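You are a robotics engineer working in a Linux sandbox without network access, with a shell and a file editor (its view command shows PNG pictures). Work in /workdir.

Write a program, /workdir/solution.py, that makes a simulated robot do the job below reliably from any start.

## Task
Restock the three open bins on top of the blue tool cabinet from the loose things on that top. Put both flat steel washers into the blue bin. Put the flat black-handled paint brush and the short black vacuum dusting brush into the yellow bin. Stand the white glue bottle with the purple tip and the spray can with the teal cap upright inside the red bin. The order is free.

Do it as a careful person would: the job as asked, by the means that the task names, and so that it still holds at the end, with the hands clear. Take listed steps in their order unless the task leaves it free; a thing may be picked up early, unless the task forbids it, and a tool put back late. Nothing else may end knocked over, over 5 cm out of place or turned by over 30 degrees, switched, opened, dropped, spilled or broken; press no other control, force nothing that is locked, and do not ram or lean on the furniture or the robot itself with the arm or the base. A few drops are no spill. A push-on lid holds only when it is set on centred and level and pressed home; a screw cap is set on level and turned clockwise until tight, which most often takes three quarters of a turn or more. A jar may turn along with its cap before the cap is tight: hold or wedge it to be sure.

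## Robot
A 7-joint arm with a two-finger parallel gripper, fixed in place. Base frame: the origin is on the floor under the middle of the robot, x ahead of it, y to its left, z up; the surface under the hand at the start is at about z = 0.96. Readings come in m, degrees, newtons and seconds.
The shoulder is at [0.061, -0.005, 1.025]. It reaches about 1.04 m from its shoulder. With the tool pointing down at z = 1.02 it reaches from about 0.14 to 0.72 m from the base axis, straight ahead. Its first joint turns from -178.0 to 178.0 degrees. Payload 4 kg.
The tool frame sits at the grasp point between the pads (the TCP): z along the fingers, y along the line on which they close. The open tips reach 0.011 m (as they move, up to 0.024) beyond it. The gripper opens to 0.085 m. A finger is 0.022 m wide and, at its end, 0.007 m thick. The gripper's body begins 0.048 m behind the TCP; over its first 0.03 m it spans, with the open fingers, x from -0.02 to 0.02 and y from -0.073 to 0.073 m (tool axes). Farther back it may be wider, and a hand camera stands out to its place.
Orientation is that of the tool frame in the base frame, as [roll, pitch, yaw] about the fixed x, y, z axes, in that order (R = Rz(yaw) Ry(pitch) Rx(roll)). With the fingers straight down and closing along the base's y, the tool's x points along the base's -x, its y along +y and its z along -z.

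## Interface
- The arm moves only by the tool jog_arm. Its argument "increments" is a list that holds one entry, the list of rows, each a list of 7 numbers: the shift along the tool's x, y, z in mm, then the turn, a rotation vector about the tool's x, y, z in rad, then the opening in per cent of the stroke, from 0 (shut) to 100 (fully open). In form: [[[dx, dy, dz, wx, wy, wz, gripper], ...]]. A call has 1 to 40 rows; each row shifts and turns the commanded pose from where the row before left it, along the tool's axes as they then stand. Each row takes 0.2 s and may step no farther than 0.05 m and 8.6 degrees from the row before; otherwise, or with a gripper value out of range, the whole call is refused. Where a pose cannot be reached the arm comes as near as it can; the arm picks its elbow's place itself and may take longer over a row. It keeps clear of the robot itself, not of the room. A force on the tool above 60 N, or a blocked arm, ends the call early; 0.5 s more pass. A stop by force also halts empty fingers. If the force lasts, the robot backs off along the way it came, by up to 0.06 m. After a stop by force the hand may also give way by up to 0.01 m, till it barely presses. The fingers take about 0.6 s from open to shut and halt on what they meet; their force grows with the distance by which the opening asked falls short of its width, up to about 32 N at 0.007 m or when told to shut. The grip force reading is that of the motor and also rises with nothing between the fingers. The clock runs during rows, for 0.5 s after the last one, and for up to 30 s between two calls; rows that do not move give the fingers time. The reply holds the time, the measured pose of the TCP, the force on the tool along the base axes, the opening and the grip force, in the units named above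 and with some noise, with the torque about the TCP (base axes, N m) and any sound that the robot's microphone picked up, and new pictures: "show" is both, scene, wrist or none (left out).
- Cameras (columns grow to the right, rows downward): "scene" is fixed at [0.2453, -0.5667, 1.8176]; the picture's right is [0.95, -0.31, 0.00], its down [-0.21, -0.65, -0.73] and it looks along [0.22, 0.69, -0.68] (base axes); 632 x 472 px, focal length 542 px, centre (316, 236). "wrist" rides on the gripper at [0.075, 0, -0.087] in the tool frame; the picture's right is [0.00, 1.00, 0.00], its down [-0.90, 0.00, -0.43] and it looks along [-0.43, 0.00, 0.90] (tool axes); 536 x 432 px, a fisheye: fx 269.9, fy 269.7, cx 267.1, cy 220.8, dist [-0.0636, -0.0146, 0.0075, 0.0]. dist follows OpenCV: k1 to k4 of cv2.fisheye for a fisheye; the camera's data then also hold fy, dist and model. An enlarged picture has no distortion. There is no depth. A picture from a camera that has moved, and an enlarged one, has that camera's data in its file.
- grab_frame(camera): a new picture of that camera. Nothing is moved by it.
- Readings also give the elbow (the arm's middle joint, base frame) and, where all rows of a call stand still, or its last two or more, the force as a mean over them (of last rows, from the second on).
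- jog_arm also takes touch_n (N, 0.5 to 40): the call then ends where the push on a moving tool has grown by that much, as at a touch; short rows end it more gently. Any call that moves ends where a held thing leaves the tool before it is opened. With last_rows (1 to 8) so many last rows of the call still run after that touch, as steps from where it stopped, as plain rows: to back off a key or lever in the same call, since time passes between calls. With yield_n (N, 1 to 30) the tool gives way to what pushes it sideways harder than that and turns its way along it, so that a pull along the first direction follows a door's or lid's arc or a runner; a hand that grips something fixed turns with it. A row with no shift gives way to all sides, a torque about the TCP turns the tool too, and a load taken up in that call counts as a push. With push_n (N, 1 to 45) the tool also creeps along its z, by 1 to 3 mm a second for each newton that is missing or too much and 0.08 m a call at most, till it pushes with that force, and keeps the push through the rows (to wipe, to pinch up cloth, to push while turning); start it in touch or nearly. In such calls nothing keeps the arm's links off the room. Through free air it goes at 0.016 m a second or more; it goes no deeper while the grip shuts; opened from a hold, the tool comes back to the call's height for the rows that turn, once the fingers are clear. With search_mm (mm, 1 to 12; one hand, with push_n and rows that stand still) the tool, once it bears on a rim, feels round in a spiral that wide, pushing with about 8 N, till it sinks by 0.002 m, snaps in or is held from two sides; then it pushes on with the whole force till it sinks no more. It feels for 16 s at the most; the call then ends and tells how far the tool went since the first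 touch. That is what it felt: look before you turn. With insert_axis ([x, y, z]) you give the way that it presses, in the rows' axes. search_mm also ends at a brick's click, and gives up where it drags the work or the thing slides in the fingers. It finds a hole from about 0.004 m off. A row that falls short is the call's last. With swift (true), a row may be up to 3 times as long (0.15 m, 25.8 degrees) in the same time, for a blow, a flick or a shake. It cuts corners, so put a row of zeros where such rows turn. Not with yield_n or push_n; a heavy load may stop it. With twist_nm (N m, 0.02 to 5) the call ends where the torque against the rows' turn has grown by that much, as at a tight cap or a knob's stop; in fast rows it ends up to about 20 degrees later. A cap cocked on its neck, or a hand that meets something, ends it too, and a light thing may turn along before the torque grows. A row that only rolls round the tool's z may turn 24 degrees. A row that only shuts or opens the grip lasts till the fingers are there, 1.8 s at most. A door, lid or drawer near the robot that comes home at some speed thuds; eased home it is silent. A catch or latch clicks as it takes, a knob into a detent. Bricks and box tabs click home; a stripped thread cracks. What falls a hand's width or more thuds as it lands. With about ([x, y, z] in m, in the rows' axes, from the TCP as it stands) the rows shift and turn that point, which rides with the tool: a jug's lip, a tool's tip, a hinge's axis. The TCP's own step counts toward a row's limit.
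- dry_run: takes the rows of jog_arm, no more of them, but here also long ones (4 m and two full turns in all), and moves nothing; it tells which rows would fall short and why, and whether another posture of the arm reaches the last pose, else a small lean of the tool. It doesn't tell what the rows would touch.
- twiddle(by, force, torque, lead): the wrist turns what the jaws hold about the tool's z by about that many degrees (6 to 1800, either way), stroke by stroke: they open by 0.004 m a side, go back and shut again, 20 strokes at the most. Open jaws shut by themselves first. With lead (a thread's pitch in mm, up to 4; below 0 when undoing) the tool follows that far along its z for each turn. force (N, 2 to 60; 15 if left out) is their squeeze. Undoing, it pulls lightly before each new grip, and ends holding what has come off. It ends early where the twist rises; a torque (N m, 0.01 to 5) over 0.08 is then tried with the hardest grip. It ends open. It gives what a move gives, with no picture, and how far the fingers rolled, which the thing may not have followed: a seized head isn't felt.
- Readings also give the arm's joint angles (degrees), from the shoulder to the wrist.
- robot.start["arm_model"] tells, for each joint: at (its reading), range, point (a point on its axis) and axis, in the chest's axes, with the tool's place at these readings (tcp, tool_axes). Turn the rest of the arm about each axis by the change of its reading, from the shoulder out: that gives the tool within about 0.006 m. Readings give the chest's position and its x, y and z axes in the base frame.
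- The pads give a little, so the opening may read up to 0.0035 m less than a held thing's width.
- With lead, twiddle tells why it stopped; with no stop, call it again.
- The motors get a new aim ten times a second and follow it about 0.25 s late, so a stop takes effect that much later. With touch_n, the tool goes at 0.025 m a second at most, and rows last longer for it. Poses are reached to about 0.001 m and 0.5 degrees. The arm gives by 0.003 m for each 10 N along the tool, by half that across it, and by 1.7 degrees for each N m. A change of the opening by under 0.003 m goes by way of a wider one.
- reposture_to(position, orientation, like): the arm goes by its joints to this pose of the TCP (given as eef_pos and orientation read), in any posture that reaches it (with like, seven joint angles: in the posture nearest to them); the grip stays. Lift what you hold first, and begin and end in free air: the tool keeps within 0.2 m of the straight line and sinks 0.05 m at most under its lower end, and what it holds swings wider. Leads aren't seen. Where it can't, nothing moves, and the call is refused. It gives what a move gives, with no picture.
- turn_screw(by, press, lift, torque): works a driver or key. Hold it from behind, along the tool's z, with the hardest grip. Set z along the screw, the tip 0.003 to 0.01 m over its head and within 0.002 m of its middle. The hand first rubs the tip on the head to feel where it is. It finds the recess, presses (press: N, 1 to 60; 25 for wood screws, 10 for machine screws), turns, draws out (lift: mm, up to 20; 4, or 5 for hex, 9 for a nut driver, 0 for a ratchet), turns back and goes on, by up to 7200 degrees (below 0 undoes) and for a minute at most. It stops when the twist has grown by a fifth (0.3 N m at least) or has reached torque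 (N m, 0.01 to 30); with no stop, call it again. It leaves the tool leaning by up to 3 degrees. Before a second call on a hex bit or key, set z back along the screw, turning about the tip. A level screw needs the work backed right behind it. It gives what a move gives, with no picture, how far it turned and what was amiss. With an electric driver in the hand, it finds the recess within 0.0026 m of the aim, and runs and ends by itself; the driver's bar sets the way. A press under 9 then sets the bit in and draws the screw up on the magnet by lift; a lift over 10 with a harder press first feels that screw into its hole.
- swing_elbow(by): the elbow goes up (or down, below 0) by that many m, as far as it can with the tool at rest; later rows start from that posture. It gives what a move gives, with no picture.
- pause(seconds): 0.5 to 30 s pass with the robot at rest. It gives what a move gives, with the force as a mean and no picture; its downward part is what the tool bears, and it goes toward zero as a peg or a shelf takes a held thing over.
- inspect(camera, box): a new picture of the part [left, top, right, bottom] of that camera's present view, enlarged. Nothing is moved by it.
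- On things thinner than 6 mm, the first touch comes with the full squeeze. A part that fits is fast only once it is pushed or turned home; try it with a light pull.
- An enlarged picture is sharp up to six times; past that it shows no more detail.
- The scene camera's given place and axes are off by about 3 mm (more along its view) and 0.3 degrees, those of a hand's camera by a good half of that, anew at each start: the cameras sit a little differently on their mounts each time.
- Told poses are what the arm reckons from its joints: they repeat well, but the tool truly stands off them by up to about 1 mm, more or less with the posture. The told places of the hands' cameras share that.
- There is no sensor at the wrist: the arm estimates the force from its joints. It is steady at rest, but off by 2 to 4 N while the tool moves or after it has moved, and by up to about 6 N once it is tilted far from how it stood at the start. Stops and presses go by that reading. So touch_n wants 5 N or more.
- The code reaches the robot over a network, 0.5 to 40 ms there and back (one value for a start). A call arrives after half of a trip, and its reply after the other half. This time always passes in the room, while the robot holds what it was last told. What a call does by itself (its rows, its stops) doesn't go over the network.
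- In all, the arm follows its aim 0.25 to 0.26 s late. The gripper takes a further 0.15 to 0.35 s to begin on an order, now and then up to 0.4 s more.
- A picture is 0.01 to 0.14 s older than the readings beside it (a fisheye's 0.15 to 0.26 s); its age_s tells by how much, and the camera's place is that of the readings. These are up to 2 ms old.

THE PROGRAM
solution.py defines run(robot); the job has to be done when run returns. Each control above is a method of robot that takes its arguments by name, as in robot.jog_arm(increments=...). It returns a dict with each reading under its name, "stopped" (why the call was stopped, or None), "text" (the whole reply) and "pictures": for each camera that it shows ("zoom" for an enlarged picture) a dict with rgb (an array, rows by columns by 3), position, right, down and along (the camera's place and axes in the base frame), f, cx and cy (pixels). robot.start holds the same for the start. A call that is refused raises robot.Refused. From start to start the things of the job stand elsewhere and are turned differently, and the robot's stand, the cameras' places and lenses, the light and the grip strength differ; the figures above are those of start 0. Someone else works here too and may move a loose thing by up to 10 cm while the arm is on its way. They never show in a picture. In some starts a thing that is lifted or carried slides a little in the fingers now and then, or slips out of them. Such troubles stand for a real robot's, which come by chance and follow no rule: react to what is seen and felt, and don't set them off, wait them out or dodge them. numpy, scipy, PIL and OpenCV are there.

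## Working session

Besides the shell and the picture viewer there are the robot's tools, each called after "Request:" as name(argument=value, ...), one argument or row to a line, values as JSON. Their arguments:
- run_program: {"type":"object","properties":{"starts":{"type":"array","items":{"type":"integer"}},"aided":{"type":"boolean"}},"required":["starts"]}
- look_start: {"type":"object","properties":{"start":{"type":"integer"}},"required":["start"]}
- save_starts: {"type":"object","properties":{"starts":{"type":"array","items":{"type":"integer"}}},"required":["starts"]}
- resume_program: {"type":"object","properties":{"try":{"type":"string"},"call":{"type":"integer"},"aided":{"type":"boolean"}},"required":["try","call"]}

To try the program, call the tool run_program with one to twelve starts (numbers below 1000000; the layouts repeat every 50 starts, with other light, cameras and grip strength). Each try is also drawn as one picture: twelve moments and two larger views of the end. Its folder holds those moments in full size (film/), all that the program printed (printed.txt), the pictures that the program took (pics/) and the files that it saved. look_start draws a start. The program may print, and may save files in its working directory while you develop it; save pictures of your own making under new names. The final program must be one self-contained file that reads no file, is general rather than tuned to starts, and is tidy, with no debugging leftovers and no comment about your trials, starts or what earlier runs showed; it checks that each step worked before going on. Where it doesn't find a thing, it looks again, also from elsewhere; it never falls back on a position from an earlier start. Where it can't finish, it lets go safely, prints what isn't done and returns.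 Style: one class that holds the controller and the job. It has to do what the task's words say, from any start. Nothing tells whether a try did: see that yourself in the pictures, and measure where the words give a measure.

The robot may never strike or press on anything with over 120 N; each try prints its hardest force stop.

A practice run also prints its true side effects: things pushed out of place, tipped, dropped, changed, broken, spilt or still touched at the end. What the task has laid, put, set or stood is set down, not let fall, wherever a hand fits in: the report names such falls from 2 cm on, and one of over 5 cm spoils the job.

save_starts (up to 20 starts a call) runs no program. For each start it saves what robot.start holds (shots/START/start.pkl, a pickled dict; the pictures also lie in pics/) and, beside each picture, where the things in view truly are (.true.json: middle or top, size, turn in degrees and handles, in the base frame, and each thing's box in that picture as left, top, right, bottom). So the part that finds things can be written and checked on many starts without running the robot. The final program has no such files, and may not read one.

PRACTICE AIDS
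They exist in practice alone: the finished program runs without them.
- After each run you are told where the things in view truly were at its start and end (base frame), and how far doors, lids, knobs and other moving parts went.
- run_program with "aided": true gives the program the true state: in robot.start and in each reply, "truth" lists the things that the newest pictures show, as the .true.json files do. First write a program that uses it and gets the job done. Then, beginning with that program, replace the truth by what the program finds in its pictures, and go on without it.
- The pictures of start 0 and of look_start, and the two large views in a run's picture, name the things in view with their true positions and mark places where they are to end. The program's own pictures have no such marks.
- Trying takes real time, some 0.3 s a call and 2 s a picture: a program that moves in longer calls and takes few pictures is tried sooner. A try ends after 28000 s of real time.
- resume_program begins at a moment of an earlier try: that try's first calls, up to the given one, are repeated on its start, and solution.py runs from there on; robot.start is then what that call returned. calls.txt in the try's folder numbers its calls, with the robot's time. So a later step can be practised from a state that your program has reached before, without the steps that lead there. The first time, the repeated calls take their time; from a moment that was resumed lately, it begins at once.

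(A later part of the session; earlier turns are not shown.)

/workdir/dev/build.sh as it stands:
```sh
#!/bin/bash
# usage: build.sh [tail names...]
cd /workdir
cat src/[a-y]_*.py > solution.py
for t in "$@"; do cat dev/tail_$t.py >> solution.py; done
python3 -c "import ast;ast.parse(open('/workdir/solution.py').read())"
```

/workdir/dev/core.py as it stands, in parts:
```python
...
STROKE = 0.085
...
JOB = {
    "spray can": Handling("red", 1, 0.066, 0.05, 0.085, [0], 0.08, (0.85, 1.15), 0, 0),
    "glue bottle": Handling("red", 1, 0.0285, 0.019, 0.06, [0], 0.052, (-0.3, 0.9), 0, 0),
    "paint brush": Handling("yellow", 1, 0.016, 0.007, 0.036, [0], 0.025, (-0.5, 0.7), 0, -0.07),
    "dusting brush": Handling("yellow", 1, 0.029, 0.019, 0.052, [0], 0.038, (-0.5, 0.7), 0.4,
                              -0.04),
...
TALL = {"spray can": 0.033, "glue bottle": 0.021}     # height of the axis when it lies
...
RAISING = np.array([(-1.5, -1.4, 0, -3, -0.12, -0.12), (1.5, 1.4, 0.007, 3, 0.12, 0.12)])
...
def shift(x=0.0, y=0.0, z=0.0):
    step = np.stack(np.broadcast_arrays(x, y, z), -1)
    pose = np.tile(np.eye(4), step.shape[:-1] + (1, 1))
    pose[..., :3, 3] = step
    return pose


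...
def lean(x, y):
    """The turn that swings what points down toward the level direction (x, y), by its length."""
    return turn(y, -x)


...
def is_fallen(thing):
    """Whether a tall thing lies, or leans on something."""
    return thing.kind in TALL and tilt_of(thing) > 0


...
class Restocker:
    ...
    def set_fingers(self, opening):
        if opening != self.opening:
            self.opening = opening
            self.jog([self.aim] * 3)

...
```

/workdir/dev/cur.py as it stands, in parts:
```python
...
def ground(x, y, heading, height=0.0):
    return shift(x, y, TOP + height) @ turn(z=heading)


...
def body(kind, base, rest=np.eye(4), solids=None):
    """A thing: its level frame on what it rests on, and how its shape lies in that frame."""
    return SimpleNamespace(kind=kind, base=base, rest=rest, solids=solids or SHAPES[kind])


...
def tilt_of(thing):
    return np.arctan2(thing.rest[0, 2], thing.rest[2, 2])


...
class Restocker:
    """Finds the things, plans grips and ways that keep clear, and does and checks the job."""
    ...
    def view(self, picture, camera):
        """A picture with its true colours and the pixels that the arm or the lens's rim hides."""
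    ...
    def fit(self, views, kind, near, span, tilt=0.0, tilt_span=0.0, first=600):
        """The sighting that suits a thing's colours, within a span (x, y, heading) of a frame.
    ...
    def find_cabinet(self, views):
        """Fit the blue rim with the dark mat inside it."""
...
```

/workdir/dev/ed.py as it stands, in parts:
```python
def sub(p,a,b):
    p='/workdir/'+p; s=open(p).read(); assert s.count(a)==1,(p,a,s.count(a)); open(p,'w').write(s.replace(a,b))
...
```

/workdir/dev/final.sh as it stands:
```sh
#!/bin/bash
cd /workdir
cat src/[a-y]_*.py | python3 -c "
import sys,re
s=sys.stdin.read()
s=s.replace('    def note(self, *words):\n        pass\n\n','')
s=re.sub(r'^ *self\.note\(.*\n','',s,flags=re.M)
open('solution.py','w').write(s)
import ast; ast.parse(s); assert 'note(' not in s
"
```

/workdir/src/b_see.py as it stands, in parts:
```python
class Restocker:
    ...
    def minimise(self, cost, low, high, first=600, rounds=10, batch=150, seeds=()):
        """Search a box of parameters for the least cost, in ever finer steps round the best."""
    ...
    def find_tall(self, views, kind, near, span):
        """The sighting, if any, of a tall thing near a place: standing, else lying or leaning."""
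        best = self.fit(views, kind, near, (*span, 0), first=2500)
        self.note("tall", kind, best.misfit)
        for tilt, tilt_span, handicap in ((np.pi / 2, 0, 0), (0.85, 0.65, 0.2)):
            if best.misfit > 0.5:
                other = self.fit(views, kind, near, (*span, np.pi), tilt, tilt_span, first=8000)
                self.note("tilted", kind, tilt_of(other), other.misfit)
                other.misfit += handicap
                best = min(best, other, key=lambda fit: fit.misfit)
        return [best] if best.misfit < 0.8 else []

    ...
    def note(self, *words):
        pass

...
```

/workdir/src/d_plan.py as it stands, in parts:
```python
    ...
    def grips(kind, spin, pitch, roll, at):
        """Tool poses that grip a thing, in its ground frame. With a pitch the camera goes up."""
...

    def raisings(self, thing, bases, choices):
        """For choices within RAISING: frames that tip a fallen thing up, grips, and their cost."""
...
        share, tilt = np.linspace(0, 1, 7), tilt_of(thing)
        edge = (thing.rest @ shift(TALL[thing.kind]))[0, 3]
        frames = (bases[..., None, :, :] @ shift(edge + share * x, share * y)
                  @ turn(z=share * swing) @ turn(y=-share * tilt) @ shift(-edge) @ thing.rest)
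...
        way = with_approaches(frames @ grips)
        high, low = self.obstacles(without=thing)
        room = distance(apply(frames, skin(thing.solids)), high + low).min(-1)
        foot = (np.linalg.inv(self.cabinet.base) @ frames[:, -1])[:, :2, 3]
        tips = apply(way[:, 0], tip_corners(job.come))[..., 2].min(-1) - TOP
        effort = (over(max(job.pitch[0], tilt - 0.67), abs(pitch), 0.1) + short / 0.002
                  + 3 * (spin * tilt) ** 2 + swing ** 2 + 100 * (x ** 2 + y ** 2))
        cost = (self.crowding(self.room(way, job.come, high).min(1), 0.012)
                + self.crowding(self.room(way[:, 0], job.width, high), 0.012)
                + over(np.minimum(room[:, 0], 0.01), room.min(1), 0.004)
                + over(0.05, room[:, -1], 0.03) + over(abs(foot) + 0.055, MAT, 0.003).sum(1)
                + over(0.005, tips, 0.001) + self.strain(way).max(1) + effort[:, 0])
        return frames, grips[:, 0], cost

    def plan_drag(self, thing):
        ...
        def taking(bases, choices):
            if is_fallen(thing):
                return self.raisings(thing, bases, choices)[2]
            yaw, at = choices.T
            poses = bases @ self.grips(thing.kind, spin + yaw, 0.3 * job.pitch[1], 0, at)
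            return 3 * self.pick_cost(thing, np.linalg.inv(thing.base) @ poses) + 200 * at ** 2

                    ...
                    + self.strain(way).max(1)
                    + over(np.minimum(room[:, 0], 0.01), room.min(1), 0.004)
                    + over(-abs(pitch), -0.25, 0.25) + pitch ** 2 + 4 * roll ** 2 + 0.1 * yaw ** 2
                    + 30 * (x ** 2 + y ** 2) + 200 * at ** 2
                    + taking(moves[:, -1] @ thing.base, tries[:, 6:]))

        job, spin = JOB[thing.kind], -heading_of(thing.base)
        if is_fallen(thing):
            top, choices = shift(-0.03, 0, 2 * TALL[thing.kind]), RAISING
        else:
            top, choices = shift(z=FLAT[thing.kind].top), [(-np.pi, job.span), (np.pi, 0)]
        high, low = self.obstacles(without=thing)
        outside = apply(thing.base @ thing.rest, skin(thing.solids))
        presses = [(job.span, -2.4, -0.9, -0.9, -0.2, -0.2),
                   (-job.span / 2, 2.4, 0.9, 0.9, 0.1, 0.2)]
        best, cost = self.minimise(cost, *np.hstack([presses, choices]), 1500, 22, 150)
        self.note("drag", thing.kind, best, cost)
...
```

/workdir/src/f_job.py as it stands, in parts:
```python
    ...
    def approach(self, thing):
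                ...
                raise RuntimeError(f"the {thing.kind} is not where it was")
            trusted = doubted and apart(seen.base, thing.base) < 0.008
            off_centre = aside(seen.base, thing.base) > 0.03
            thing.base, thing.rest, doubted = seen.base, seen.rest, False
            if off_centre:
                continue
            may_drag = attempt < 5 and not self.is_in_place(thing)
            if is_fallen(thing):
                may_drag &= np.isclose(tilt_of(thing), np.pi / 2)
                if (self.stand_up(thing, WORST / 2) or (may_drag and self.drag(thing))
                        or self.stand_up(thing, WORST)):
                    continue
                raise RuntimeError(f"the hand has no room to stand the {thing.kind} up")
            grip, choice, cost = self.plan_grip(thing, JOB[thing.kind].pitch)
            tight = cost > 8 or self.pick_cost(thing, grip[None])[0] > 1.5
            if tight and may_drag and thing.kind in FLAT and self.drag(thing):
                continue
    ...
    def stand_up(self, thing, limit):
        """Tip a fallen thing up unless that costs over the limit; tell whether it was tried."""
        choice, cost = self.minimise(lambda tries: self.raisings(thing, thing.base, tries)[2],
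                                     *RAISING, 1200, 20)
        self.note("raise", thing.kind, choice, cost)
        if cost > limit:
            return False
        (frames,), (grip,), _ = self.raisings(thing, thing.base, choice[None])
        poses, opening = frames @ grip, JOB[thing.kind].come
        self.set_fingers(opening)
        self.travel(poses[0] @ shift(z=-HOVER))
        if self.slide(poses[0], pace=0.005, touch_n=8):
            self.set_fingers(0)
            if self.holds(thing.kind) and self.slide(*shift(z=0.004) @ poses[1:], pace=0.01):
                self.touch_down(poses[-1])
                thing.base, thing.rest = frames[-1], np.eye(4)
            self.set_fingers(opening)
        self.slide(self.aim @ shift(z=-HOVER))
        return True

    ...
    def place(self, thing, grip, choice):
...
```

```bash
cd /workdir; python3 - <<'E'
import pickle,numpy as np
st,log=pickle.load(open('runs/061_start2035/log.pkl','rb')); last=None
for i,(n,k,r) in enumerate(log[:112],1):
    T=[(t['name'][:4],np.round(t.get('centre',t.get('top')),3).tolist(),t.get('tilt')) for t in r.get('truth') or [] if 'can' in t['name'] or t['name']=='lid']
    if T and T!=last: print(i,T); last=T
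    if 'heard' in r['text']: print(i,[l for l in r['text'].split('\n') if 'heard' in l])
E
awk '/^#7[6-9] /,/^#99 /' runs/061_start2035/notes.txt | grep -E "jog|tall|sag|tilted" | sed -E 's/ q \[[^]]*\]//; s/the force on the tool changed.*got/TOUCH/' | cut -c1-150
```

```text
1 [('cont', [0.574, -0.3, 1.041], 0), ('lid', [0.574, -0.3, 1.113], 0)]
4 [('cont', [0.574, -0.3, 1.041], 0)]
8 [('cont', [0.574, -0.3, 1.041], 0), ('lid', [0.574, -0.3, 1.113], 0)]
29 [('cont', [0.574, -0.3, 1.041], 0)]
33 [('cont', [0.574, -0.3, 1.041], 0), ('lid', [0.574, -0.3, 1.113], 0)]
40 [('lid', [0.574, -0.3, 1.113], 0)]
43 [('lid', [0.572, -0.296, 1.113], 0)]
44 [('lid', [0.572, -0.296, 1.142], 0)]
45 [('lid', [0.518, -0.229, 1.124], 0)]
46 [('lid', [0.587, -0.208, 1.113], 28)]
47 [('lid', [0.615, -0.185, 1.098], 41)]
50 [('cont', [0.572, -0.204, 1.043], 41), ('lid', [0.615, -0.185, 1.098], 41)]
93 [('cont', [0.578, -0.207, 1.043], 39), ('lid', [0.614, -0.179, 1.099], 39)]
94 [('cont', [0.579, -0.208, 1.073], 38), ('lid', [0.614, -0.18, 1.13], 38)]
96 [('cont', [0.58, -0.207, 1.074], 37), ('lid', [0.615, -0.179, 1.131], 37)]
97 [('cont', [0.568, -0.218, 1.019], 69), ('lid', [0.619, -0.174, 1.044], 69)]
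98 [('cont', [0.565, -0.22, 1.008], 79), ('lid', [0.62, -0.174, 1.024], 76)]
98 ['heard: pop']
99 [('cont', [0.555, -0.225, 0.993], 90), ('lid', [0.615, -0.161, 0.993], 90)]
#77 jog_arm 13  t 93.8 [0.5438, -0.1903, 1.2179] [-179.9, -24.9, -21.5] F [0.5, -1.4, -1.3] w 0.0852 0.2  
    [26] tall spray can 0.269
#80 jog_arm 3  t 95.4 [0.5769, -0.1747, 1.2192] [-179.9, -25.1, -18.8] F [-0.4, -2.0, -1.6] w 0.0852 0.1  
    [26] tall spray can 0.277
#83 jog_arm 17  t 102.4 [0.5794, -0.224, 1.1213] [179.7, -48.7, 52.4] F [1.1, -0.8, -1.1] w 0.0852 0.0  
    [29] tall spray can 0.826
    [30] tilted spray can 1.571 0.938
    [30] tilted spray can 0.767 0.283
#86 jog_arm 2  t 104.1 [0.5794, -0.2241, 1.1215] [179.7, -48.7, 52.4] F [1.7, -0.5, -0.3] w 0.0852 0.1  
#87 jog_arm 17  t 108.1 [0.5817, -0.1741, 1.2195] [-179.9, -25.2, -18.5] F [0.2, -1.7, -1.3] w 0.0852 0.1  
    [30] tall spray can 0.285
#90 jog_arm 15  t 114.2 [0.5726, -0.2146, 1.12] [179.9, -48.8, 40.5] F [1.0, -1.5, -1.0] w 0.0852 0.1  
#91 jog_arm 14 {'touch_n': 8} t 117.5 [0.6068, -0.1854, 1.0859] [179.9, -48.8, 40.5] F [0.2, -3.0, -0.3] w 0.0852 0.1  
#92 jog_arm 3 {'touch_n': 8} t 118.7 [0.6069, -0.1852, 1.0811] [179.9, -48.8, 40.5] F [0.9, -0.3, -0.7] w 0.0852 0.1  
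#93 jog_arm 3  t 120.4 [0.6063, -0.1851, 1.0804] [-180.0, -49.0, 40.9] F [1.1, -1.8, -1.0] w 0.066 35.5  
#94 jog_arm 7  t 129.9 [0.6066, -0.186, 1.1105] [179.8, -48.7, 40.9] F [0.4, -0.8, -5.1] w 0.066 36.2  
    [40] sag 188 0.023
#96 jog_arm 3  t 136.9 [0.6076, -0.1851, 1.1119] [179.8, -48.7, 40.9] F [0.8, -1.8, -4.8] w 0.066 35.2  
#97 jog_arm 40 {'touch_n': 25} t 145.4 [0.6064, -0.1852, 1.0337] [180.0, -48.0, 40.8] F [1.4, -0.6, 2.5] w 0.0651 34.0  
#98 jog_arm 38 {'touch_n': 25} t 149.4 [0.6058, -0.1854, 1.0159] [178.9, -44.2, 41.7] F [-1.3, -1.6, -1.7] w 0.0651 34.2 stopped in row 17: TOUCH ['he
#99 jog_arm 3  t 151.0 [0.606, -0.1846, 1.016] [179.1, -44.7, 41.5] F [0.4, -0.6, -2.2] w 0.0852 0.0  
```

```bash
cd /workdir; cat > dev/tlean3.py <<'E'
import sys,pickle,re,glob; sys.path.insert(0,'dev')
from cur import *
def one(run):
    st,log=pickle.load(open(f'{run}/log.pkl','rb'))
    r=Restocker(SimpleNamespace(start=st)); views={}; rd={}; truth={}; T={}
    for i,(n,k,rep) in enumerate(log,1):
        for t in rep.get('truth') or []:
            if t['name'] in('glue bottle','lid'): T=dict(T,**{{'lid':'spray can'}.get(t['name'],t['name']):t})
        truth[i]=T
        if 'eef_pos' in rep: r.reading=rep
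        rd[i]=r.reading
    def V(i):
        n,k,rep=log[i-1]; r.reading=rd[i]; return r.view(rep['pictures'][k['camera']],k['camera'])
    r.cabinet=r.find_cabinet([V(2),V(3)]); out=[]; c=0; cnt=Counter()
    for l in open(f'{run}/notes.txt'):
        if m:=re.match(r'#(\d+)',l): c=int(m[1])
        if m:=re.search(r'BIN (\w+) \[(.*), (.*)\] (.*)',l): r.bins[m[1]]=body('bin',ground(float(m[2]),float(m[3]),np.radians(float(m[4]))))
        if (m:=re.search(r'\] tall (spray can|glue bottle)',l)) and r.bins and log[c-1][0]==log[c-2][0]=='grab_frame':
            kind=m[1]; t=truth[c].get(kind)
            if not t: continue
            cnt[kind,t['tilt']//10]+=1
            if cnt[kind,t['tilt']//10]>4: continue
            p=[V(c-1),V(c)]; near=ground(*t['centre'][:2],0)
            f=[r.fit(p,kind,near,(.13,.13,0),first=2500),r.fit(p,kind,near,(.13,.13,np.pi),np.pi/2,0,8000),r.fit(p,kind,near,(.13,.13,np.pi),.85,.65,8000)]
            out.append((kind[:4],t['tilt'],rd[c]['eef_pos'][2]>1.2 and rd[c]['gripper_width']>.08,*[round(x.misfit,2) for x in f],round(np.degrees(tilt_of(f[2])))))
    return out
if __name__=='__main__':
    from multiprocessing import Pool
    O=sum(Pool(2).map(one,sorted(glob.glob('runs/061_*')+glob.glob('runs/052_*'))),[]); pickle.dump(O,open('dev/lean3.pkl','wb'))
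    for k in('spra','glue'):
        for far in(True,False):
            S=np.array([o[3:] for o in O if o[0]==k and o[1]<5 and o[2]==far])
            print(k,'above' if far else 'near','standing n',len(S),'misfit',np.percentile(S[:,0],[50,90,100]).round(2),'gain by lean',np.percentile(S[:,0]-S[:,2],[50,90,100]).round(2),'by lying',(S[:,0]-S[:,1]).max().round(2))
        print(' '.join(f"[{o[1]}{'' if o[2] else 'n'} {o[3]} {o[4]} {o[5]} {o[6]}]" for o in sorted(O) if o[0]==k and o[1]>=5))
E
dev/build.sh; cp solution.py dev/cur.py; cp dev/final_v4.py solution.py; time python3 dev/tlean3.py
```

```text
spra above standing n 15 misfit [0.08 0.12 0.16] gain by lean [-0.13 -0.02 -0.01] by lying -0.58
spra near standing n 28 misfit [0.16 0.26 0.32] gain by lean [-0.36 -0.06  0.07] by lying -0.16
[41n 0.82 0.98 0.7 71] [41 0.26 0.8 0.09 41] [41 0.27 0.83 0.12 45] [41 0.28 0.79 0.09 42] [90 0.98 0.15 0.16 88] [90 0.98 0.39 0.41 88] [90 1.29 0.19 0.23 85] [90 1.3 0.19 0.19 88]
glue above standing n 18 misfit [0.08 0.13 0.15] gain by lean [-0.04 -0.01  0.  ] by lying -0.25
glue near standing n 26 misfit [0.16 0.24 0.25] gain by lean [-0.1  -0.01  0.01] by lying -0.43
[60 0.55 0.32 0.07 60] [60 0.55 0.33 0.08 57] [60 0.58 0.33 0.07 58] [60 0.6 0.33 0.11 56] [90 0.66 0.1 0.14 87] [90 0.69 0.12 0.33 86] [90 1.07 0.2 0.23 83] [90 1.1 0.22 0.23 83] [90 1.12 0.2 0.21 85] [90 1.19 0.19 0.18 87] [90 1.2 0.23 0.22 89]
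real	0m31.535s
user	0m48.328s
sys	0m4.972s
```

```bash
cd /workdir; python3 - <<'E'
import sys; sys.path.insert(0,'dev')
from ed import *
B='src/b_see.py'; F='src/f_job.py'
sub(B,'((np.pi / 2, 0, 0), (0.85, 0.65, 0.2)):','((np.pi / 2, 0, 1), (0.85, 0.65, 1.8)):')
sub(B,'if best.misfit > 0.5:','if best.misfit > 0.16:')
sub(B,'other.misfit += handicap','other.misfit *= handicap')
sub(B,'"""The sighting, if any, of a tall thing near a place: standing, else lying or leaning."""','''"""The sighting, if any, of a tall thing within a span of a place.

        It may stand, lie or lean. Leaning, which suits more outlines, has to fit far better.
        """''')
sub(F,'may_drag &= np.isclose(tilt_of(thing), np.pi / 2)','may_drag = may_drag and tilt_of(thing) > 1.45')
E
dev/build.sh log prop
```

```text
(no output)
```

Request:
run_program(
  starts=[2029,2035,2022,2030,2034],
  aided=true,
)

```text
start 2029: the program ran to its end; ended at 204 s after 170 calls; force stops 0; side effects: glue tipped; picture: runs/062_start2029/film.png
truly, at the start (base frame, m): washer middle [0.509, -0.141, 0.961], turned -71.0 degrees; parts bin middle [0.707, 0.03, 1.022], turned -90.0 degrees; washer middle [0.413, 0.018, 0.961], turned -135.0 degrees; black-handled paint brush middle [0.581, 0.15, 0.966], turned -90.0 degrees; parts bin middle [0.707, 0.25, 1.022], turned -90.0 degrees; black dusting brush attachment middle [0.508, 0.252, 0.979], turned -87.0 degrees; glue bottle middle [0.535, 0.038, 1.047], turned -98.0 degrees; parts bin top [0.698, -0.199, 0.964], turned -101.0 degrees; contact cleaner can middle [0.488, -0.258, 1.041], turned 17.0 degrees; lid middle [0.488, -0.258, 1.113], turned 17.0 degrees
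truly, at the end (base frame, m): washer middle [0.509, -0.141, 0.961], turned -71.0 degrees; parts bin middle [0.707, 0.03, 1.022], turned -90.0 degrees; washer middle [0.413, 0.018, 0.961], turned -135.0 degrees; black-handled paint brush middle [0.581, 0.15, 0.966], turned -90.0 degrees; parts bin middle [0.707, 0.25, 1.022], turned -90.0 degrees; black dusting brush attachment middle [0.508, 0.252, 0.979], turned -87.0 degrees; glue bottle middle [0.537, -0.213, 1.019], turned -95.0 degrees; parts bin top [0.701, -0.2, 0.964], turned -101.0 degrees; contact cleaner can middle [0.749, -0.206, 1.045], turned 89.0 degrees; lid middle [0.749, -0.206, 1.117], turned 89.0 degrees; parts bin middle [0.701, -0.2, 1.022], turned -101.0 degrees; top tool cabinet drawer middle [0.508, 0.03, 0.841], slid to 0.0 (shut 0.0, open 0.375)
truly, parts that move: top tool cabinet drawer slides from 0 (shut) to 375 (open) mm: 0 at the start, 0 to 0 on the way, 0 at the end; second tool cabinet drawer slides from 0 (shut) to 375 (open) mm: 0 at the start, 0 to 0 on the way, 0 at the end
raise glue bottle tilt 60 head -6
raise glue bottle tilt 60 head -6
the hand has no room to stand the glue bottle up
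raise glue bottle tilt 61 head -7
raise glue bottle tilt 61 head -7
the hand has no room to stand the glue bottle up
raise glue bottle tilt 61 head -5
raise glue bottle tilt 61 head -5
the hand has no room to stand the glue bottle up

start 2035: the program ran to its end; ended at 172 s after 114 calls; force stops 0; side effects: none; picture: runs/062_start2035/film.png
truly, at the start (base frame, m): washer middle [0.51, 0.144, 0.961], turned -45.0 degrees; parts bin middle [0.704, -0.033, 1.022], turned -84.0 degrees; washer middle [0.477, 0.034, 0.961], turned 168.0 degrees; black-handled paint brush middle [0.631, 0.1, 0.966], turned -90.0 degrees; parts bin middle [0.757, 0.2, 1.022], turned -90.0 degrees; black dusting brush attachment middle [0.558, 0.202, 0.979], turned -87.0 degrees; glue bottle middle [0.518, -0.058, 1.047], turned 0.0 degrees; parts bin top [0.757, -0.24, 0.964], turned -90.0 degrees; contact cleaner can middle [0.574, -0.3, 1.041], turned -79.0 degrees; lid middle [0.574, -0.3, 1.113], turned -79.0 degrees
truly, at the end (base frame, m): washer middle [0.51, 0.144, 0.961], turned -45.0 degrees; parts bin middle [0.704, -0.033, 1.022], turned -84.0 degrees; washer middle [0.477, 0.034, 0.961], turned 168.0 degrees; black-handled paint brush middle [0.631, 0.1, 0.966], turned -90.0 degrees; parts bin middle [0.757, 0.2, 1.022], turned -90.0 degrees; black dusting brush attachment middle [0.558, 0.202, 0.979], turned -87.0 degrees; glue bottle middle [0.518, -0.058, 1.047], turned 0.0 degrees; parts bin top [0.77, -0.235, 0.964], turned -94.0 degrees; contact cleaner can middle [0.816, -0.234, 1.045], turned -67.0 degrees; lid middle [0.816, -0.234, 1.117], turned -67.0 degrees; parts bin middle [0.77, -0.235, 1.022], turned -94.0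 degrees
truly, parts that move: top tool cabinet drawer slides from 0 (shut) to 375 (open) mm: 0 at the start, 0 to 0 on the way, 0 at the end; second tool cabinet drawer slides from 0 (shut) to 375 (open) mm: 0 at the start, 0 to 0 on the way, 0 at the end
raise spray can tilt 63 head 9

start 2022: the program ran to its end; ended at 178 s after 116 calls; force stops 0; side effects: none; picture: runs/062_start2022/film.png
truly, at the start (base frame, m): washer middle [0.519, 0.004, 0.961], turned 153.0 degrees; parts bin middle [0.656, 0.012, 1.022], turned -92.0 degrees; washer middle [0.436, 0.103, 0.961], turned -167.0 degrees; black-handled paint brush middle [0.581, 0.15, 0.966], turned -90.0 degrees; parts bin middle [0.707, 0.25, 1.022], turned -90.0 degrees; black dusting brush attachment middle [0.508, 0.252, 0.979], turned -87.0 degrees; glue bottle middle [0.43, 0.009, 1.047], turned -36.0 degrees; parts bin top [0.645, -0.182, 0.964], turned 75.0 degrees; contact cleaner can middle [0.43, -0.095, 1.041], turned 116.0 degrees; lid middle [0.43, -0.095, 1.113], turned 116.0 degrees; parts bin middle [0.645, -0.182, 1.022], turned 75.0 degrees
truly, at the end (base frame, m): washer middle [0.519, 0.004, 0.961], turned 153.0 degrees; parts bin middle [0.656, 0.012, 1.022], turned -92.0 degrees; washer middle [0.436, 0.103, 0.961], turned -167.0 degrees; black-handled paint brush middle [0.581, 0.15, 0.966], turned -90.0 degrees; parts bin middle [0.707, 0.25, 1.022], turned -90.0 degrees; black dusting brush attachment middle [0.508, 0.252, 0.979], turned -87.0 degrees; glue bottle middle [0.43, 0.009, 1.047], turned -36.0 degrees; parts bin top [0.648, -0.183, 0.964], turned 75.0 degrees; contact cleaner can middle [0.701, -0.189, 1.045], turned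 172.0 degrees; lid middle [0.701, -0.189, 1.117], turned 172.0 degrees; parts bin middle [0.648, -0.183, 1.022], turned 75.0 degrees; top tool cabinet drawer middle [0.508, 0.03, 0.841], slid to 0.0 (shut 0.0, open 0.375)
truly, parts that move: top tool cabinet drawer slides from 0 (shut) to 375 (open) mm: 0 at the start, 0 to 0 on the way, 0 at the end; second tool cabinet drawer slides from 0 (shut) to 375 (open) mm: 0 at the start, 0 to 0 on the way, 0 at the end
raise spray can tilt 38 head -18

start 2030: the program ran to its end; ended at 234 s after 146 calls; force stops 0; side effects: none; picture: runs/062_start2030/film.png
truly, at the start (base frame, m): washer middle [0.522, 0.08, 0.961], turned -9.0 degrees; parts bin middle [0.707, 0.03, 1.022], turned -90.0 degrees; washer middle [0.448, 0.019, 0.961], turned 59.0 degrees; black-handled paint brush middle [0.581, 0.15, 0.966], turned -90.0 degrees; parts bin middle [0.707, 0.25, 1.022], turned -90.0 degrees; black dusting brush attachment middle [0.508, 0.252, 0.979], turned -87.0 degrees; glue bottle middle [0.514, -0.14, 1.047], turned 56.0 degrees; parts bin top [0.716, -0.162, 0.964], turned 86.0 degrees; contact cleaner can middle [0.438, -0.251, 1.041], turned 161.0 degrees
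truly, at the end (base frame, m): washer middle [0.522, 0.08, 0.961], turned -9.0 degrees; parts bin middle [0.707, 0.03, 1.022], turned -90.0 degrees; washer middle [0.448, 0.019, 0.961], turned 59.0 degrees; black-handled paint brush middle [0.581, 0.15, 0.966], turned -90.0 degrees; parts bin middle [0.707, 0.25, 1.022], turned -90.0 degrees; black dusting brush attachment middle [0.508, 0.252, 0.979], turned -87.0 degrees; glue bottle middle [0.666, -0.146, 1.051], turned -49.0 degrees; parts bin top [0.716, -0.162, 0.964], turned 86.0 degrees; contact cleaner can middle [0.766, -0.171, 1.045], turned 149.0 degrees; lid middle [0.766, -0.171, 1.117], turned 149.0 degrees; parts bin middle [0.716, -0.162, 1.022], turned 86.0 degrees; top tool cabinet drawer middle [0.508, 0.03, 0.841], slid to 0.0 (shut 0.0, open 0.375)
truly, parts that move: top tool cabinet drawer slides from 0 (shut) to 375 (open) mm: 0 at the start, 0 to 0 on the way, 0 at the end; second tool cabinet drawer slides from 0 (shut) to 375 (open) mm: 0 at the start, 0 to 0 on the way, 0 at the end
raise glue bottle tilt 90 head -74

start 2034: the program ran to its end; ended at 289 s after 146 calls; force stops 0; side effects: none; picture: runs/062_start2034/film.png
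truly, at the start (base frame, m): washer middle [0.531, 0.092, 0.961], turned 89.0 degrees; parts bin middle [0.757, 0.03, 1.022], turned -90.0 degrees; washer middle [0.546, 0.057, 0.961], turned -15.0 degrees; black-handled paint brush middle [0.631, 0.15, 0.966], turned -90.0 degrees; parts bin middle [0.757, 0.25, 1.022], turned -90.0 degrees; black dusting brush attachment middle [0.558, 0.252, 0.979], turned -87.0 degrees; glue bottle middle [0.573, -0.1, 1.047], turned 140.0 degrees; parts bin top [0.749, -0.183, 0.964], turned 177.0 degrees; contact cleaner can middle [0.61, -0.21, 1.041], turned 114.0 degrees; lid middle [0.61, -0.21, 1.113], turned 114.0 degrees
truly, at the end (base frame, m): washer middle [0.531, 0.092, 0.961], turned 89.0 degrees; parts bin middle [0.757, 0.03, 1.022], turned -90.0 degrees; washer middle [0.546, 0.057, 0.961], turned -15.0 degrees; black-handled paint brush middle [0.631, 0.15, 0.966], turned -90.0 degrees; parts bin middle [0.757, 0.25, 1.022], turned -90.0 degrees; black dusting brush attachment middle [0.558, 0.252, 0.979], turned -87.0 degrees; glue bottle middle [0.574, -0.099, 1.047], turned 144.0 degrees; parts bin top [0.75, -0.183, 0.964], turned 177.0 degrees; contact cleaner can middle [0.759, -0.226, 1.045], turned -177.0 degrees; lid middle [0.759, -0.226, 1.117], turned -177.0 degrees; parts bin middle [0.75, -0.183, 1.022], turned 177.0 degrees
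truly, parts that move: top tool cabinet drawer slides from 0 (shut) to 375 (open) mm: 0 at the start, 0 to 0 on the way, 0 at the end; second tool cabinet drawer slides from 0 (shut) to 375 (open) mm: 0 at the start, 0 to 0 on the way, 0 at the end
raise spray can tilt 90 head -6
raise spray can tilt 90 head 1
raise spray can tilt 90 head -2
raise spray can tilt 90 head -2
```

```bash
cd /workdir; python3 - <<'E'
import sys; sys.path.insert(0,'dev')
from ed import *
D='src/d_plan.py'; F='src/f_job.py'
sub(F,'''                may_drag = may_drag and tilt_of(thing) > 1.45
''','')
sub(D,'top, choices = shift(-0.03, 0, 2 * TALL[thing.kind]), RAISING','top, choices = shift(*thing.rest[:3] @ (-TALL[thing.kind], 0, 0.058, 1)), RAISING')
E
dev/build.sh log resume; grep -n -m1 -B22 "tilted glue" runs/062_start2029/notes.txt | grep jog | cut -c1-90 | head -3; grep -m1 -B12 "raise" runs/062_start2029/notes.txt | grep jog | cut -c1-90
```

```text
14-#10 jog_arm 5  t 12.6 [0.4926, 0.0296, 1.2206] [-179.7, -25.3, 3.4] F [-0.1, 1.8, 0.4] 
18-#13 jog_arm 6  t 14.3 [0.4944, 0.1511, 1.219] [-179.9, -25.0, 19.3] F [-1.5, 0.8, -0.9]
22-#16 jog_arm 6  t 16.1 [0.4964, 0.2724, 1.2192] [179.9, -25.3, 32.1] F [0.7, -1.1, -1.5]
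#106 jog_arm 14  t 147.3 [0.5077, -0.1919, 1.2202] [179.9, -25.1, -23.3] F [-1.4, -1.4, 0.
```

Request:
resume_program(
  try="062_start2029",
  call=170,
)

```text
start 2029: the program ran to its end; ended at 879 s after 284 calls; force stops 0; side effects: glue tipped; picture: runs/063_start2029/film.png
truly, at the start (base frame, m): washer middle [0.509, -0.141, 0.961], turned -71.0 degrees; parts bin middle [0.707, 0.03, 1.022], turned -90.0 degrees; washer middle [0.413, 0.018, 0.961], turned -135.0 degrees; black-handled paint brush middle [0.581, 0.15, 0.966], turned -90.0 degrees; parts bin middle [0.707, 0.25, 1.022], turned -90.0 degrees; black dusting brush attachment middle [0.508, 0.252, 0.979], turned -87.0 degrees; glue bottle middle [0.535, 0.038, 1.047], turned -98.0 degrees; parts bin top [0.698, -0.199, 0.964], turned -101.0 degrees; contact cleaner can middle [0.488, -0.258, 1.041], turned 17.0 degrees; lid middle [0.488, -0.258, 1.113], turned 17.0 degrees
truly, at the end (base frame, m): washer middle [0.509, -0.141, 0.961], turned -71.0 degrees; parts bin middle [0.707, 0.03, 1.022], turned -90.0 degrees; washer middle [0.413, 0.018, 0.961], turned -135.0 degrees; black-handled paint brush middle [0.581, 0.15, 0.966], turned -90.0 degrees; parts bin middle [0.707, 0.25, 1.022], turned -90.0 degrees; black dusting brush attachment middle [0.508, 0.252, 0.979], turned -87.0 degrees; glue bottle middle [0.537, -0.21, 1.019], turned -97.0 degrees; parts bin top [0.701, -0.2, 0.964], turned -101.0 degrees; contact cleaner can middle [0.749, -0.206, 1.045], turned 89.0 degrees; lid middle [0.749, -0.206, 1.117], turned 89.0 degrees; toothbrush middle [0.705, 0.208, 0.972], turned 0.0 degrees; top tool cabinet drawer middle [0.508, 0.03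, 0.841], slid to 0.0 (shut 0.0, open 0.375); parts bin middle [0.701, -0.2, 1.022], turned -101.0 degrees
truly, parts that move: top tool cabinet drawer slides from 0 (shut) to 375 (open) mm: 0 at the start, 0 to 0 on the way, 0 at the end; second tool cabinet drawer slides from 0 (shut) to 375 (open) mm: 0 at the start, 0 to 0 on the way, 0 at the end
spray can [ 0.753 -0.205  1.048] tilt 0.0 head 1.0 0.32
glue bottle [ 0.536 -0.205  1.023] tilt 59.0 head -11.0 0.34
Looking again: the hand has no room to stand the glue bottle up.
spray can [ 0.753 -0.208  1.048] tilt 0.0 head 0.0 0.33
glue bottle [ 0.535 -0.218  1.022] tilt 60.0 head 2.0 0.27
Looking again: the hand has no room to stand the glue bottle up.
spray can [ 0.754 -0.209  1.048] tilt 0.0 head 0.0 0.33
glue bottle [ 0.536 -0.207  1.023] tilt 59.0 head -9.0 0.28
Looking again: the hand has no room to stand the glue bottle up.
spray can [ 0.751 -0.207  1.048] tilt 0.0 head 1.0 0.36
glue bottle [ 0.536 -0.21   1.022] tilt 60.0 head -6.0 0.24
Not done: 1 spray can for the red bin.
Not done: 1 glue bottle for the red bin.
Not done: 1 paint brush for the yellow bin.
Not done: 1 dusting brush for the yellow bin.
Not done: 2 washer for the blue bin.
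```

```bash
cd /workdir; cp dev/final_v4.py solution.py; grep -E "raise|drag|TROUBLE|stopped" runs/063*/notes.txt | sed -E 's/ q \[[^]]*\]//; s/the force on the tool changed.*got/TOUCH/' | cut -c1-150 | head -16
```

```text
    [22] raise glue bottle [-0.63, 1.4, 0.007, -0.735, 0.018, -0.019] 73.077
    [31] drag glue bottle [0.0, 0.99, -0.205, 0.084, -0.037, 0.018, -0.05, 1.01, 0.0, 0.035, 0.067, -0.03] 0.847
#38 jog_arm 9 {'touch_n': 6} t 267.9 [0.4964, -0.2188, 1.0501] [174.7, 12.0, 56.3] F [1.9, 1.1, 1.7] w 0.0029 0.1 stopped in row 8: TOUCH 
    [35] raise glue bottle [-0.756, 0.974, 0.007, -0.075, 0.031, -0.024] 83.455
    [45] drag glue bottle [0.0, -0.633, 0.224, -0.045, -0.03, 0.104, -0.021, 0.925, 0.0, -0.296, 0.053, 0.04] 1.016
#48 jog_arm 9 {'touch_n': 6} t 300.1 [0.5031, -0.2084, 1.0536] [-177.1, -13.1, -36.2] F [1.7, -0.4, 0.4] w 0.0032 0.1 stopped in row 6: TOUCH 
#50 jog_arm 8 {'touch_n': 6} t 302.6 [0.5038, -0.2078, 1.0537] [-177.1, -13.1, -36.2] F [0.2, 0.4, 0.5] w 0.0032 0.1 stopped in row 5: TOUCH 
    [49] raise glue bottle [-0.775, 0.948, 0.007, 0.446, 0.029, -0.012] 59.528
    [58] drag glue bottle [0.0, -0.683, -0.209, -0.049, -0.038, -0.011, 0.003, 1.091, 0.0, 0.042, 0.064, -0.001] 0.648
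    [62] raise glue bottle [-0.616, 1.002, 0.007, -0.258, 0.025, 0.12] 126.608
    [71] drag glue bottle [0.0, 0.628, -0.249, -0.022, -0.034, 0.115, -0.059, 0.933, 0.0, -0.3, 0.059, 0.029] 1.118
#70 jog_arm 9 {'touch_n': 6} t 370.8 [0.494, -0.2096, 1.0481] [-178.8, 14.4, 36.0] F [1.6, -1.5, 1.0] w 0.0041 0.0 stopped in row 8: TOUCH 
    [75] raise glue bottle [-0.728, 0.961, 0.007, 0.143, 0.003, 0.032] 63.694
    [84] drag glue bottle [0.0, 0.946, 0.246, -0.034, -0.058, -0.052, 0.091, -1.376, 0.0, 0.177, 0.078, 0.035] 1.632
    [87] raise glue bottle [-0.272, 1.186, 0.007, -0.543, 0.072, -0.024] 132.178
    [90] raise glue bottle [-0.272, 1.186, 0.007, -0.642, 0.056, 0.054] 132.653
```

```bash
cd /workdir; python3 - <<'E'
import sys; sys.path.insert(0,'dev')
from ed import *
D='src/d_plan.py'; F='src/f_job.py'
sub(F,'''            if is_fallen(thing):
''','''            if is_fallen(thing):
                may_drag = may_drag and tilt_of(thing) > 1.45   # the fingers slide off a slope
''')
sub(D,'top, choices = shift(*thing.rest[:3] @ (-TALL[thing.kind], 0, 0.058, 1)), RAISING','top, choices = shift(-0.03, 0, 2 * TALL[thing.kind]), RAISING')
sub(D,'''    def raisings(self, thing, bases, choices):
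        """For choices within RAISING: frames that tip a fallen thing up, grips, and their cost."""
        job, (spin, pitch, short, swing, x, y) = JOB[thing.kind], choices.T[..., None]
''','''    def raisings(self, thing, bases, choices, by_middle=False):
        """For choices within RAISING: frames that tip a fallen thing up, grips, and their cost.

        It is taken by its head, or else by its middle, where the bottle is as wide as the can.
        """
        like = "spray can" if by_middle else thing.kind
        job, (spin, pitch, short, swing, x, y) = JOB[like], choices.T[..., None]
''')
sub(D,'''        grips = self.grips(thing.kind, spin + np.pi * (pitch < 0), pitch, 0, 0) @ shift(z=-short)
''','''        grips = (shift(z=-0.04 * by_middle)
                 @ self.grips(like, spin + np.pi * (pitch < 0), pitch, 0, 0) @ shift(z=-short))
''')
s=open(F).read()
i=s.index('        choice, cost = self.minimise(lambda tries: self.raisings'); j=s.index('        self.set_fingers(opening)',i)
s=s[:i]+'''        def plan(by_middle):
            choice, cost = self.minimise(
                lambda tries: self.raisings(thing, thing.base, tries, by_middle)[2],
                *RAISING, 1200, 20)
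            return cost + 2 * by_middle, by_middle, choice

        cost, by_middle, choice = min(plan(False), plan(True))
        self.note("raise", thing.kind, by_middle, choice, cost)
        if cost > limit:
            return False
        (frames,), (grip,), _ = self.raisings(thing, thing.base, choice[None], by_middle)
        poses, opening = frames @ grip, STROKE if by_middle else JOB[thing.kind].come
'''+s[j:]
open(F,'w').write(s)
E
dev/build.sh log resume
```

```text
(no output)
```

Request:
resume_program(
  try="062_start2029",
  call=170,
)

```text
start 2029: the program ran to its end; ended at 317 s after 70 calls; force stops 0; side effects: none; picture: runs/064_start2029/film.png
truly, at the start (base frame, m): washer middle [0.509, -0.141, 0.961], turned -71.0 degrees; parts bin middle [0.707, 0.03, 1.022], turned -90.0 degrees; washer middle [0.413, 0.018, 0.961], turned -135.0 degrees; black-handled paint brush middle [0.581, 0.15, 0.966], turned -90.0 degrees; parts bin middle [0.707, 0.25, 1.022], turned -90.0 degrees; black dusting brush attachment middle [0.508, 0.252, 0.979], turned -87.0 degrees; glue bottle middle [0.535, 0.038, 1.047], turned -98.0 degrees; parts bin top [0.698, -0.199, 0.964], turned -101.0 degrees; contact cleaner can middle [0.488, -0.258, 1.041], turned 17.0 degrees; lid middle [0.488, -0.258, 1.113], turned 17.0 degrees
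truly, at the end (base frame, m): washer middle [0.509, -0.141, 0.961], turned -71.0 degrees; parts bin middle [0.707, 0.03, 1.022], turned -90.0 degrees; washer middle [0.413, 0.018, 0.961], turned -135.0 degrees; black-handled paint brush middle [0.581, 0.15, 0.966], turned -90.0 degrees; parts bin middle [0.707, 0.25, 1.022], turned -90.0 degrees; black dusting brush attachment middle [0.508, 0.252, 0.979], turned -87.0 degrees; glue bottle middle [0.648, -0.176, 1.051], turned -51.0 degrees; parts bin top [0.701, -0.2, 0.964], turned -101.0 degrees; contact cleaner can middle [0.749, -0.206, 1.045], turned 89.0 degrees; lid middle [0.749, -0.206, 1.117], turned 89.0 degrees; top tool cabinet drawer middle [0.508, 0.03, 0.841], slid to 0.0 (shut 0.0, open 0.375); parts bin middle [0.701, -0.2, 1.022], turned -101.0 degrees
truly, parts that move: top tool cabinet drawer slides from 0 (shut) to 375 (open) mm: 0 at the start, 0 to 0 on the way, 0 at the end; second tool cabinet drawer slides from 0 (shut) to 375 (open) mm: 0 at the start, 0 to 0 on the way, 0 at the end
spray can [ 0.753 -0.207  1.048] tilt 0.0 head 0.0 0.36
glue bottle [ 0.536 -0.201  1.023] tilt 59.0 head -16.0 0.39
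Not done: 1 spray can for the red bin.
Not done: 1 paint brush for the yellow bin.
Not done: 1 dusting brush for the yellow bin.
Not done: 2 washer for the blue bin.
```

```bash
cd /workdir; cp dev/final_v4.py solution.py; grep -E -A9 "raise" runs/064*/notes.txt | sed -E 's/ q \[[^]]*\]//; s/the force on the tool changed.*got/TOUCH/' | cut -c1-150 | head -12
```

```text
    [23] raise glue bottle True [0.005, 0.93, 0.0, 0.045, 0.028, -0.017] 2.148
    [23] way [0.0, 0.0, 0.0, 0.0, 0.0, 0.0, 0.0, 0.0, 0.0, 0.0, 0.0, 0.0] 0.0 0.19
#35 jog_arm 8  t 249.7 [0.534, -0.212, 1.0817] [-179.7, 7.1, -4.6] F [2.0, 0.2, 0.8] w 0.0853 0.1  
#36 jog_arm 14 {'touch_n': 8} t 253.0 [0.5264, -0.2108, 1.0223] [-179.7, 7.1, -4.6] F [0.7, 0.5, 0.8] w 0.0853 0.0  
#37 jog_arm 3  t 255.0 [0.5264, -0.2108, 1.0223] [-179.8, 7.1, -4.6] F [0.3, 0.0, -0.4] w 0.0653 36.8  
#38 jog_arm 32  t 261.9 [0.4697, -0.2248, 1.0447] [179.7, -53.1, -1.4] F [-1.7, 1.6, -3.6] w 0.0653 36.4  
#39 jog_arm 8 {'touch_n': 6} t 263.7 [0.4695, -0.2249, 1.0402] [179.8, -53.7, -1.5] F [-0.7, -2.2, -0.6] w 0.0653 37.3 stopped in row 7: TOUCH 
#40 jog_arm 3  t 265.2 [0.4695, -0.2249, 1.0403] [179.8, -53.7, -1.5] F [0.1, -1.0, -0.1] w 0.0853 0.1  
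#41 jog_arm 6  t 266.9 [0.421, -0.2232, 1.0759] [179.8, -53.7, -1.5] F [0.5, 0.6, 0.0] w 0.0853 0.1  
    [23] way [0.0, 0.0, 0.0, 0.0, 0.0, 0.0, 0.0, 0.0, 0.0, 0.0, 0.0, 0.0] 0.0 0.2
```

```bash
cd /workdir; dev/final.sh; awk 'length>100' solution.py; grep -n -i -E "truth|pickle|open\(|note\(|debug|trial|facing_out" solution.py; wc -l solution.py; cp solution.py dev/final_v5.py; rm -rf dev/src_v5; cp -r src dev/src_v5
python3 - <<'E'
import ast,re
s=open('/workdir/solution.py').read()
t=ast.parse(s)
names=[n.name for n in ast.walk(t) if isinstance(n,ast.FunctionDef)]
names+=[x.id for n in t.body if isinstance(n,ast.Assign) for x in n.targets if isinstance(x,ast.Name)]
print([n for n in names if len(re.findall(r'\b'+n+r'\b',s))<2])
E
```

```text
1495 solution.py
['__init__']
```

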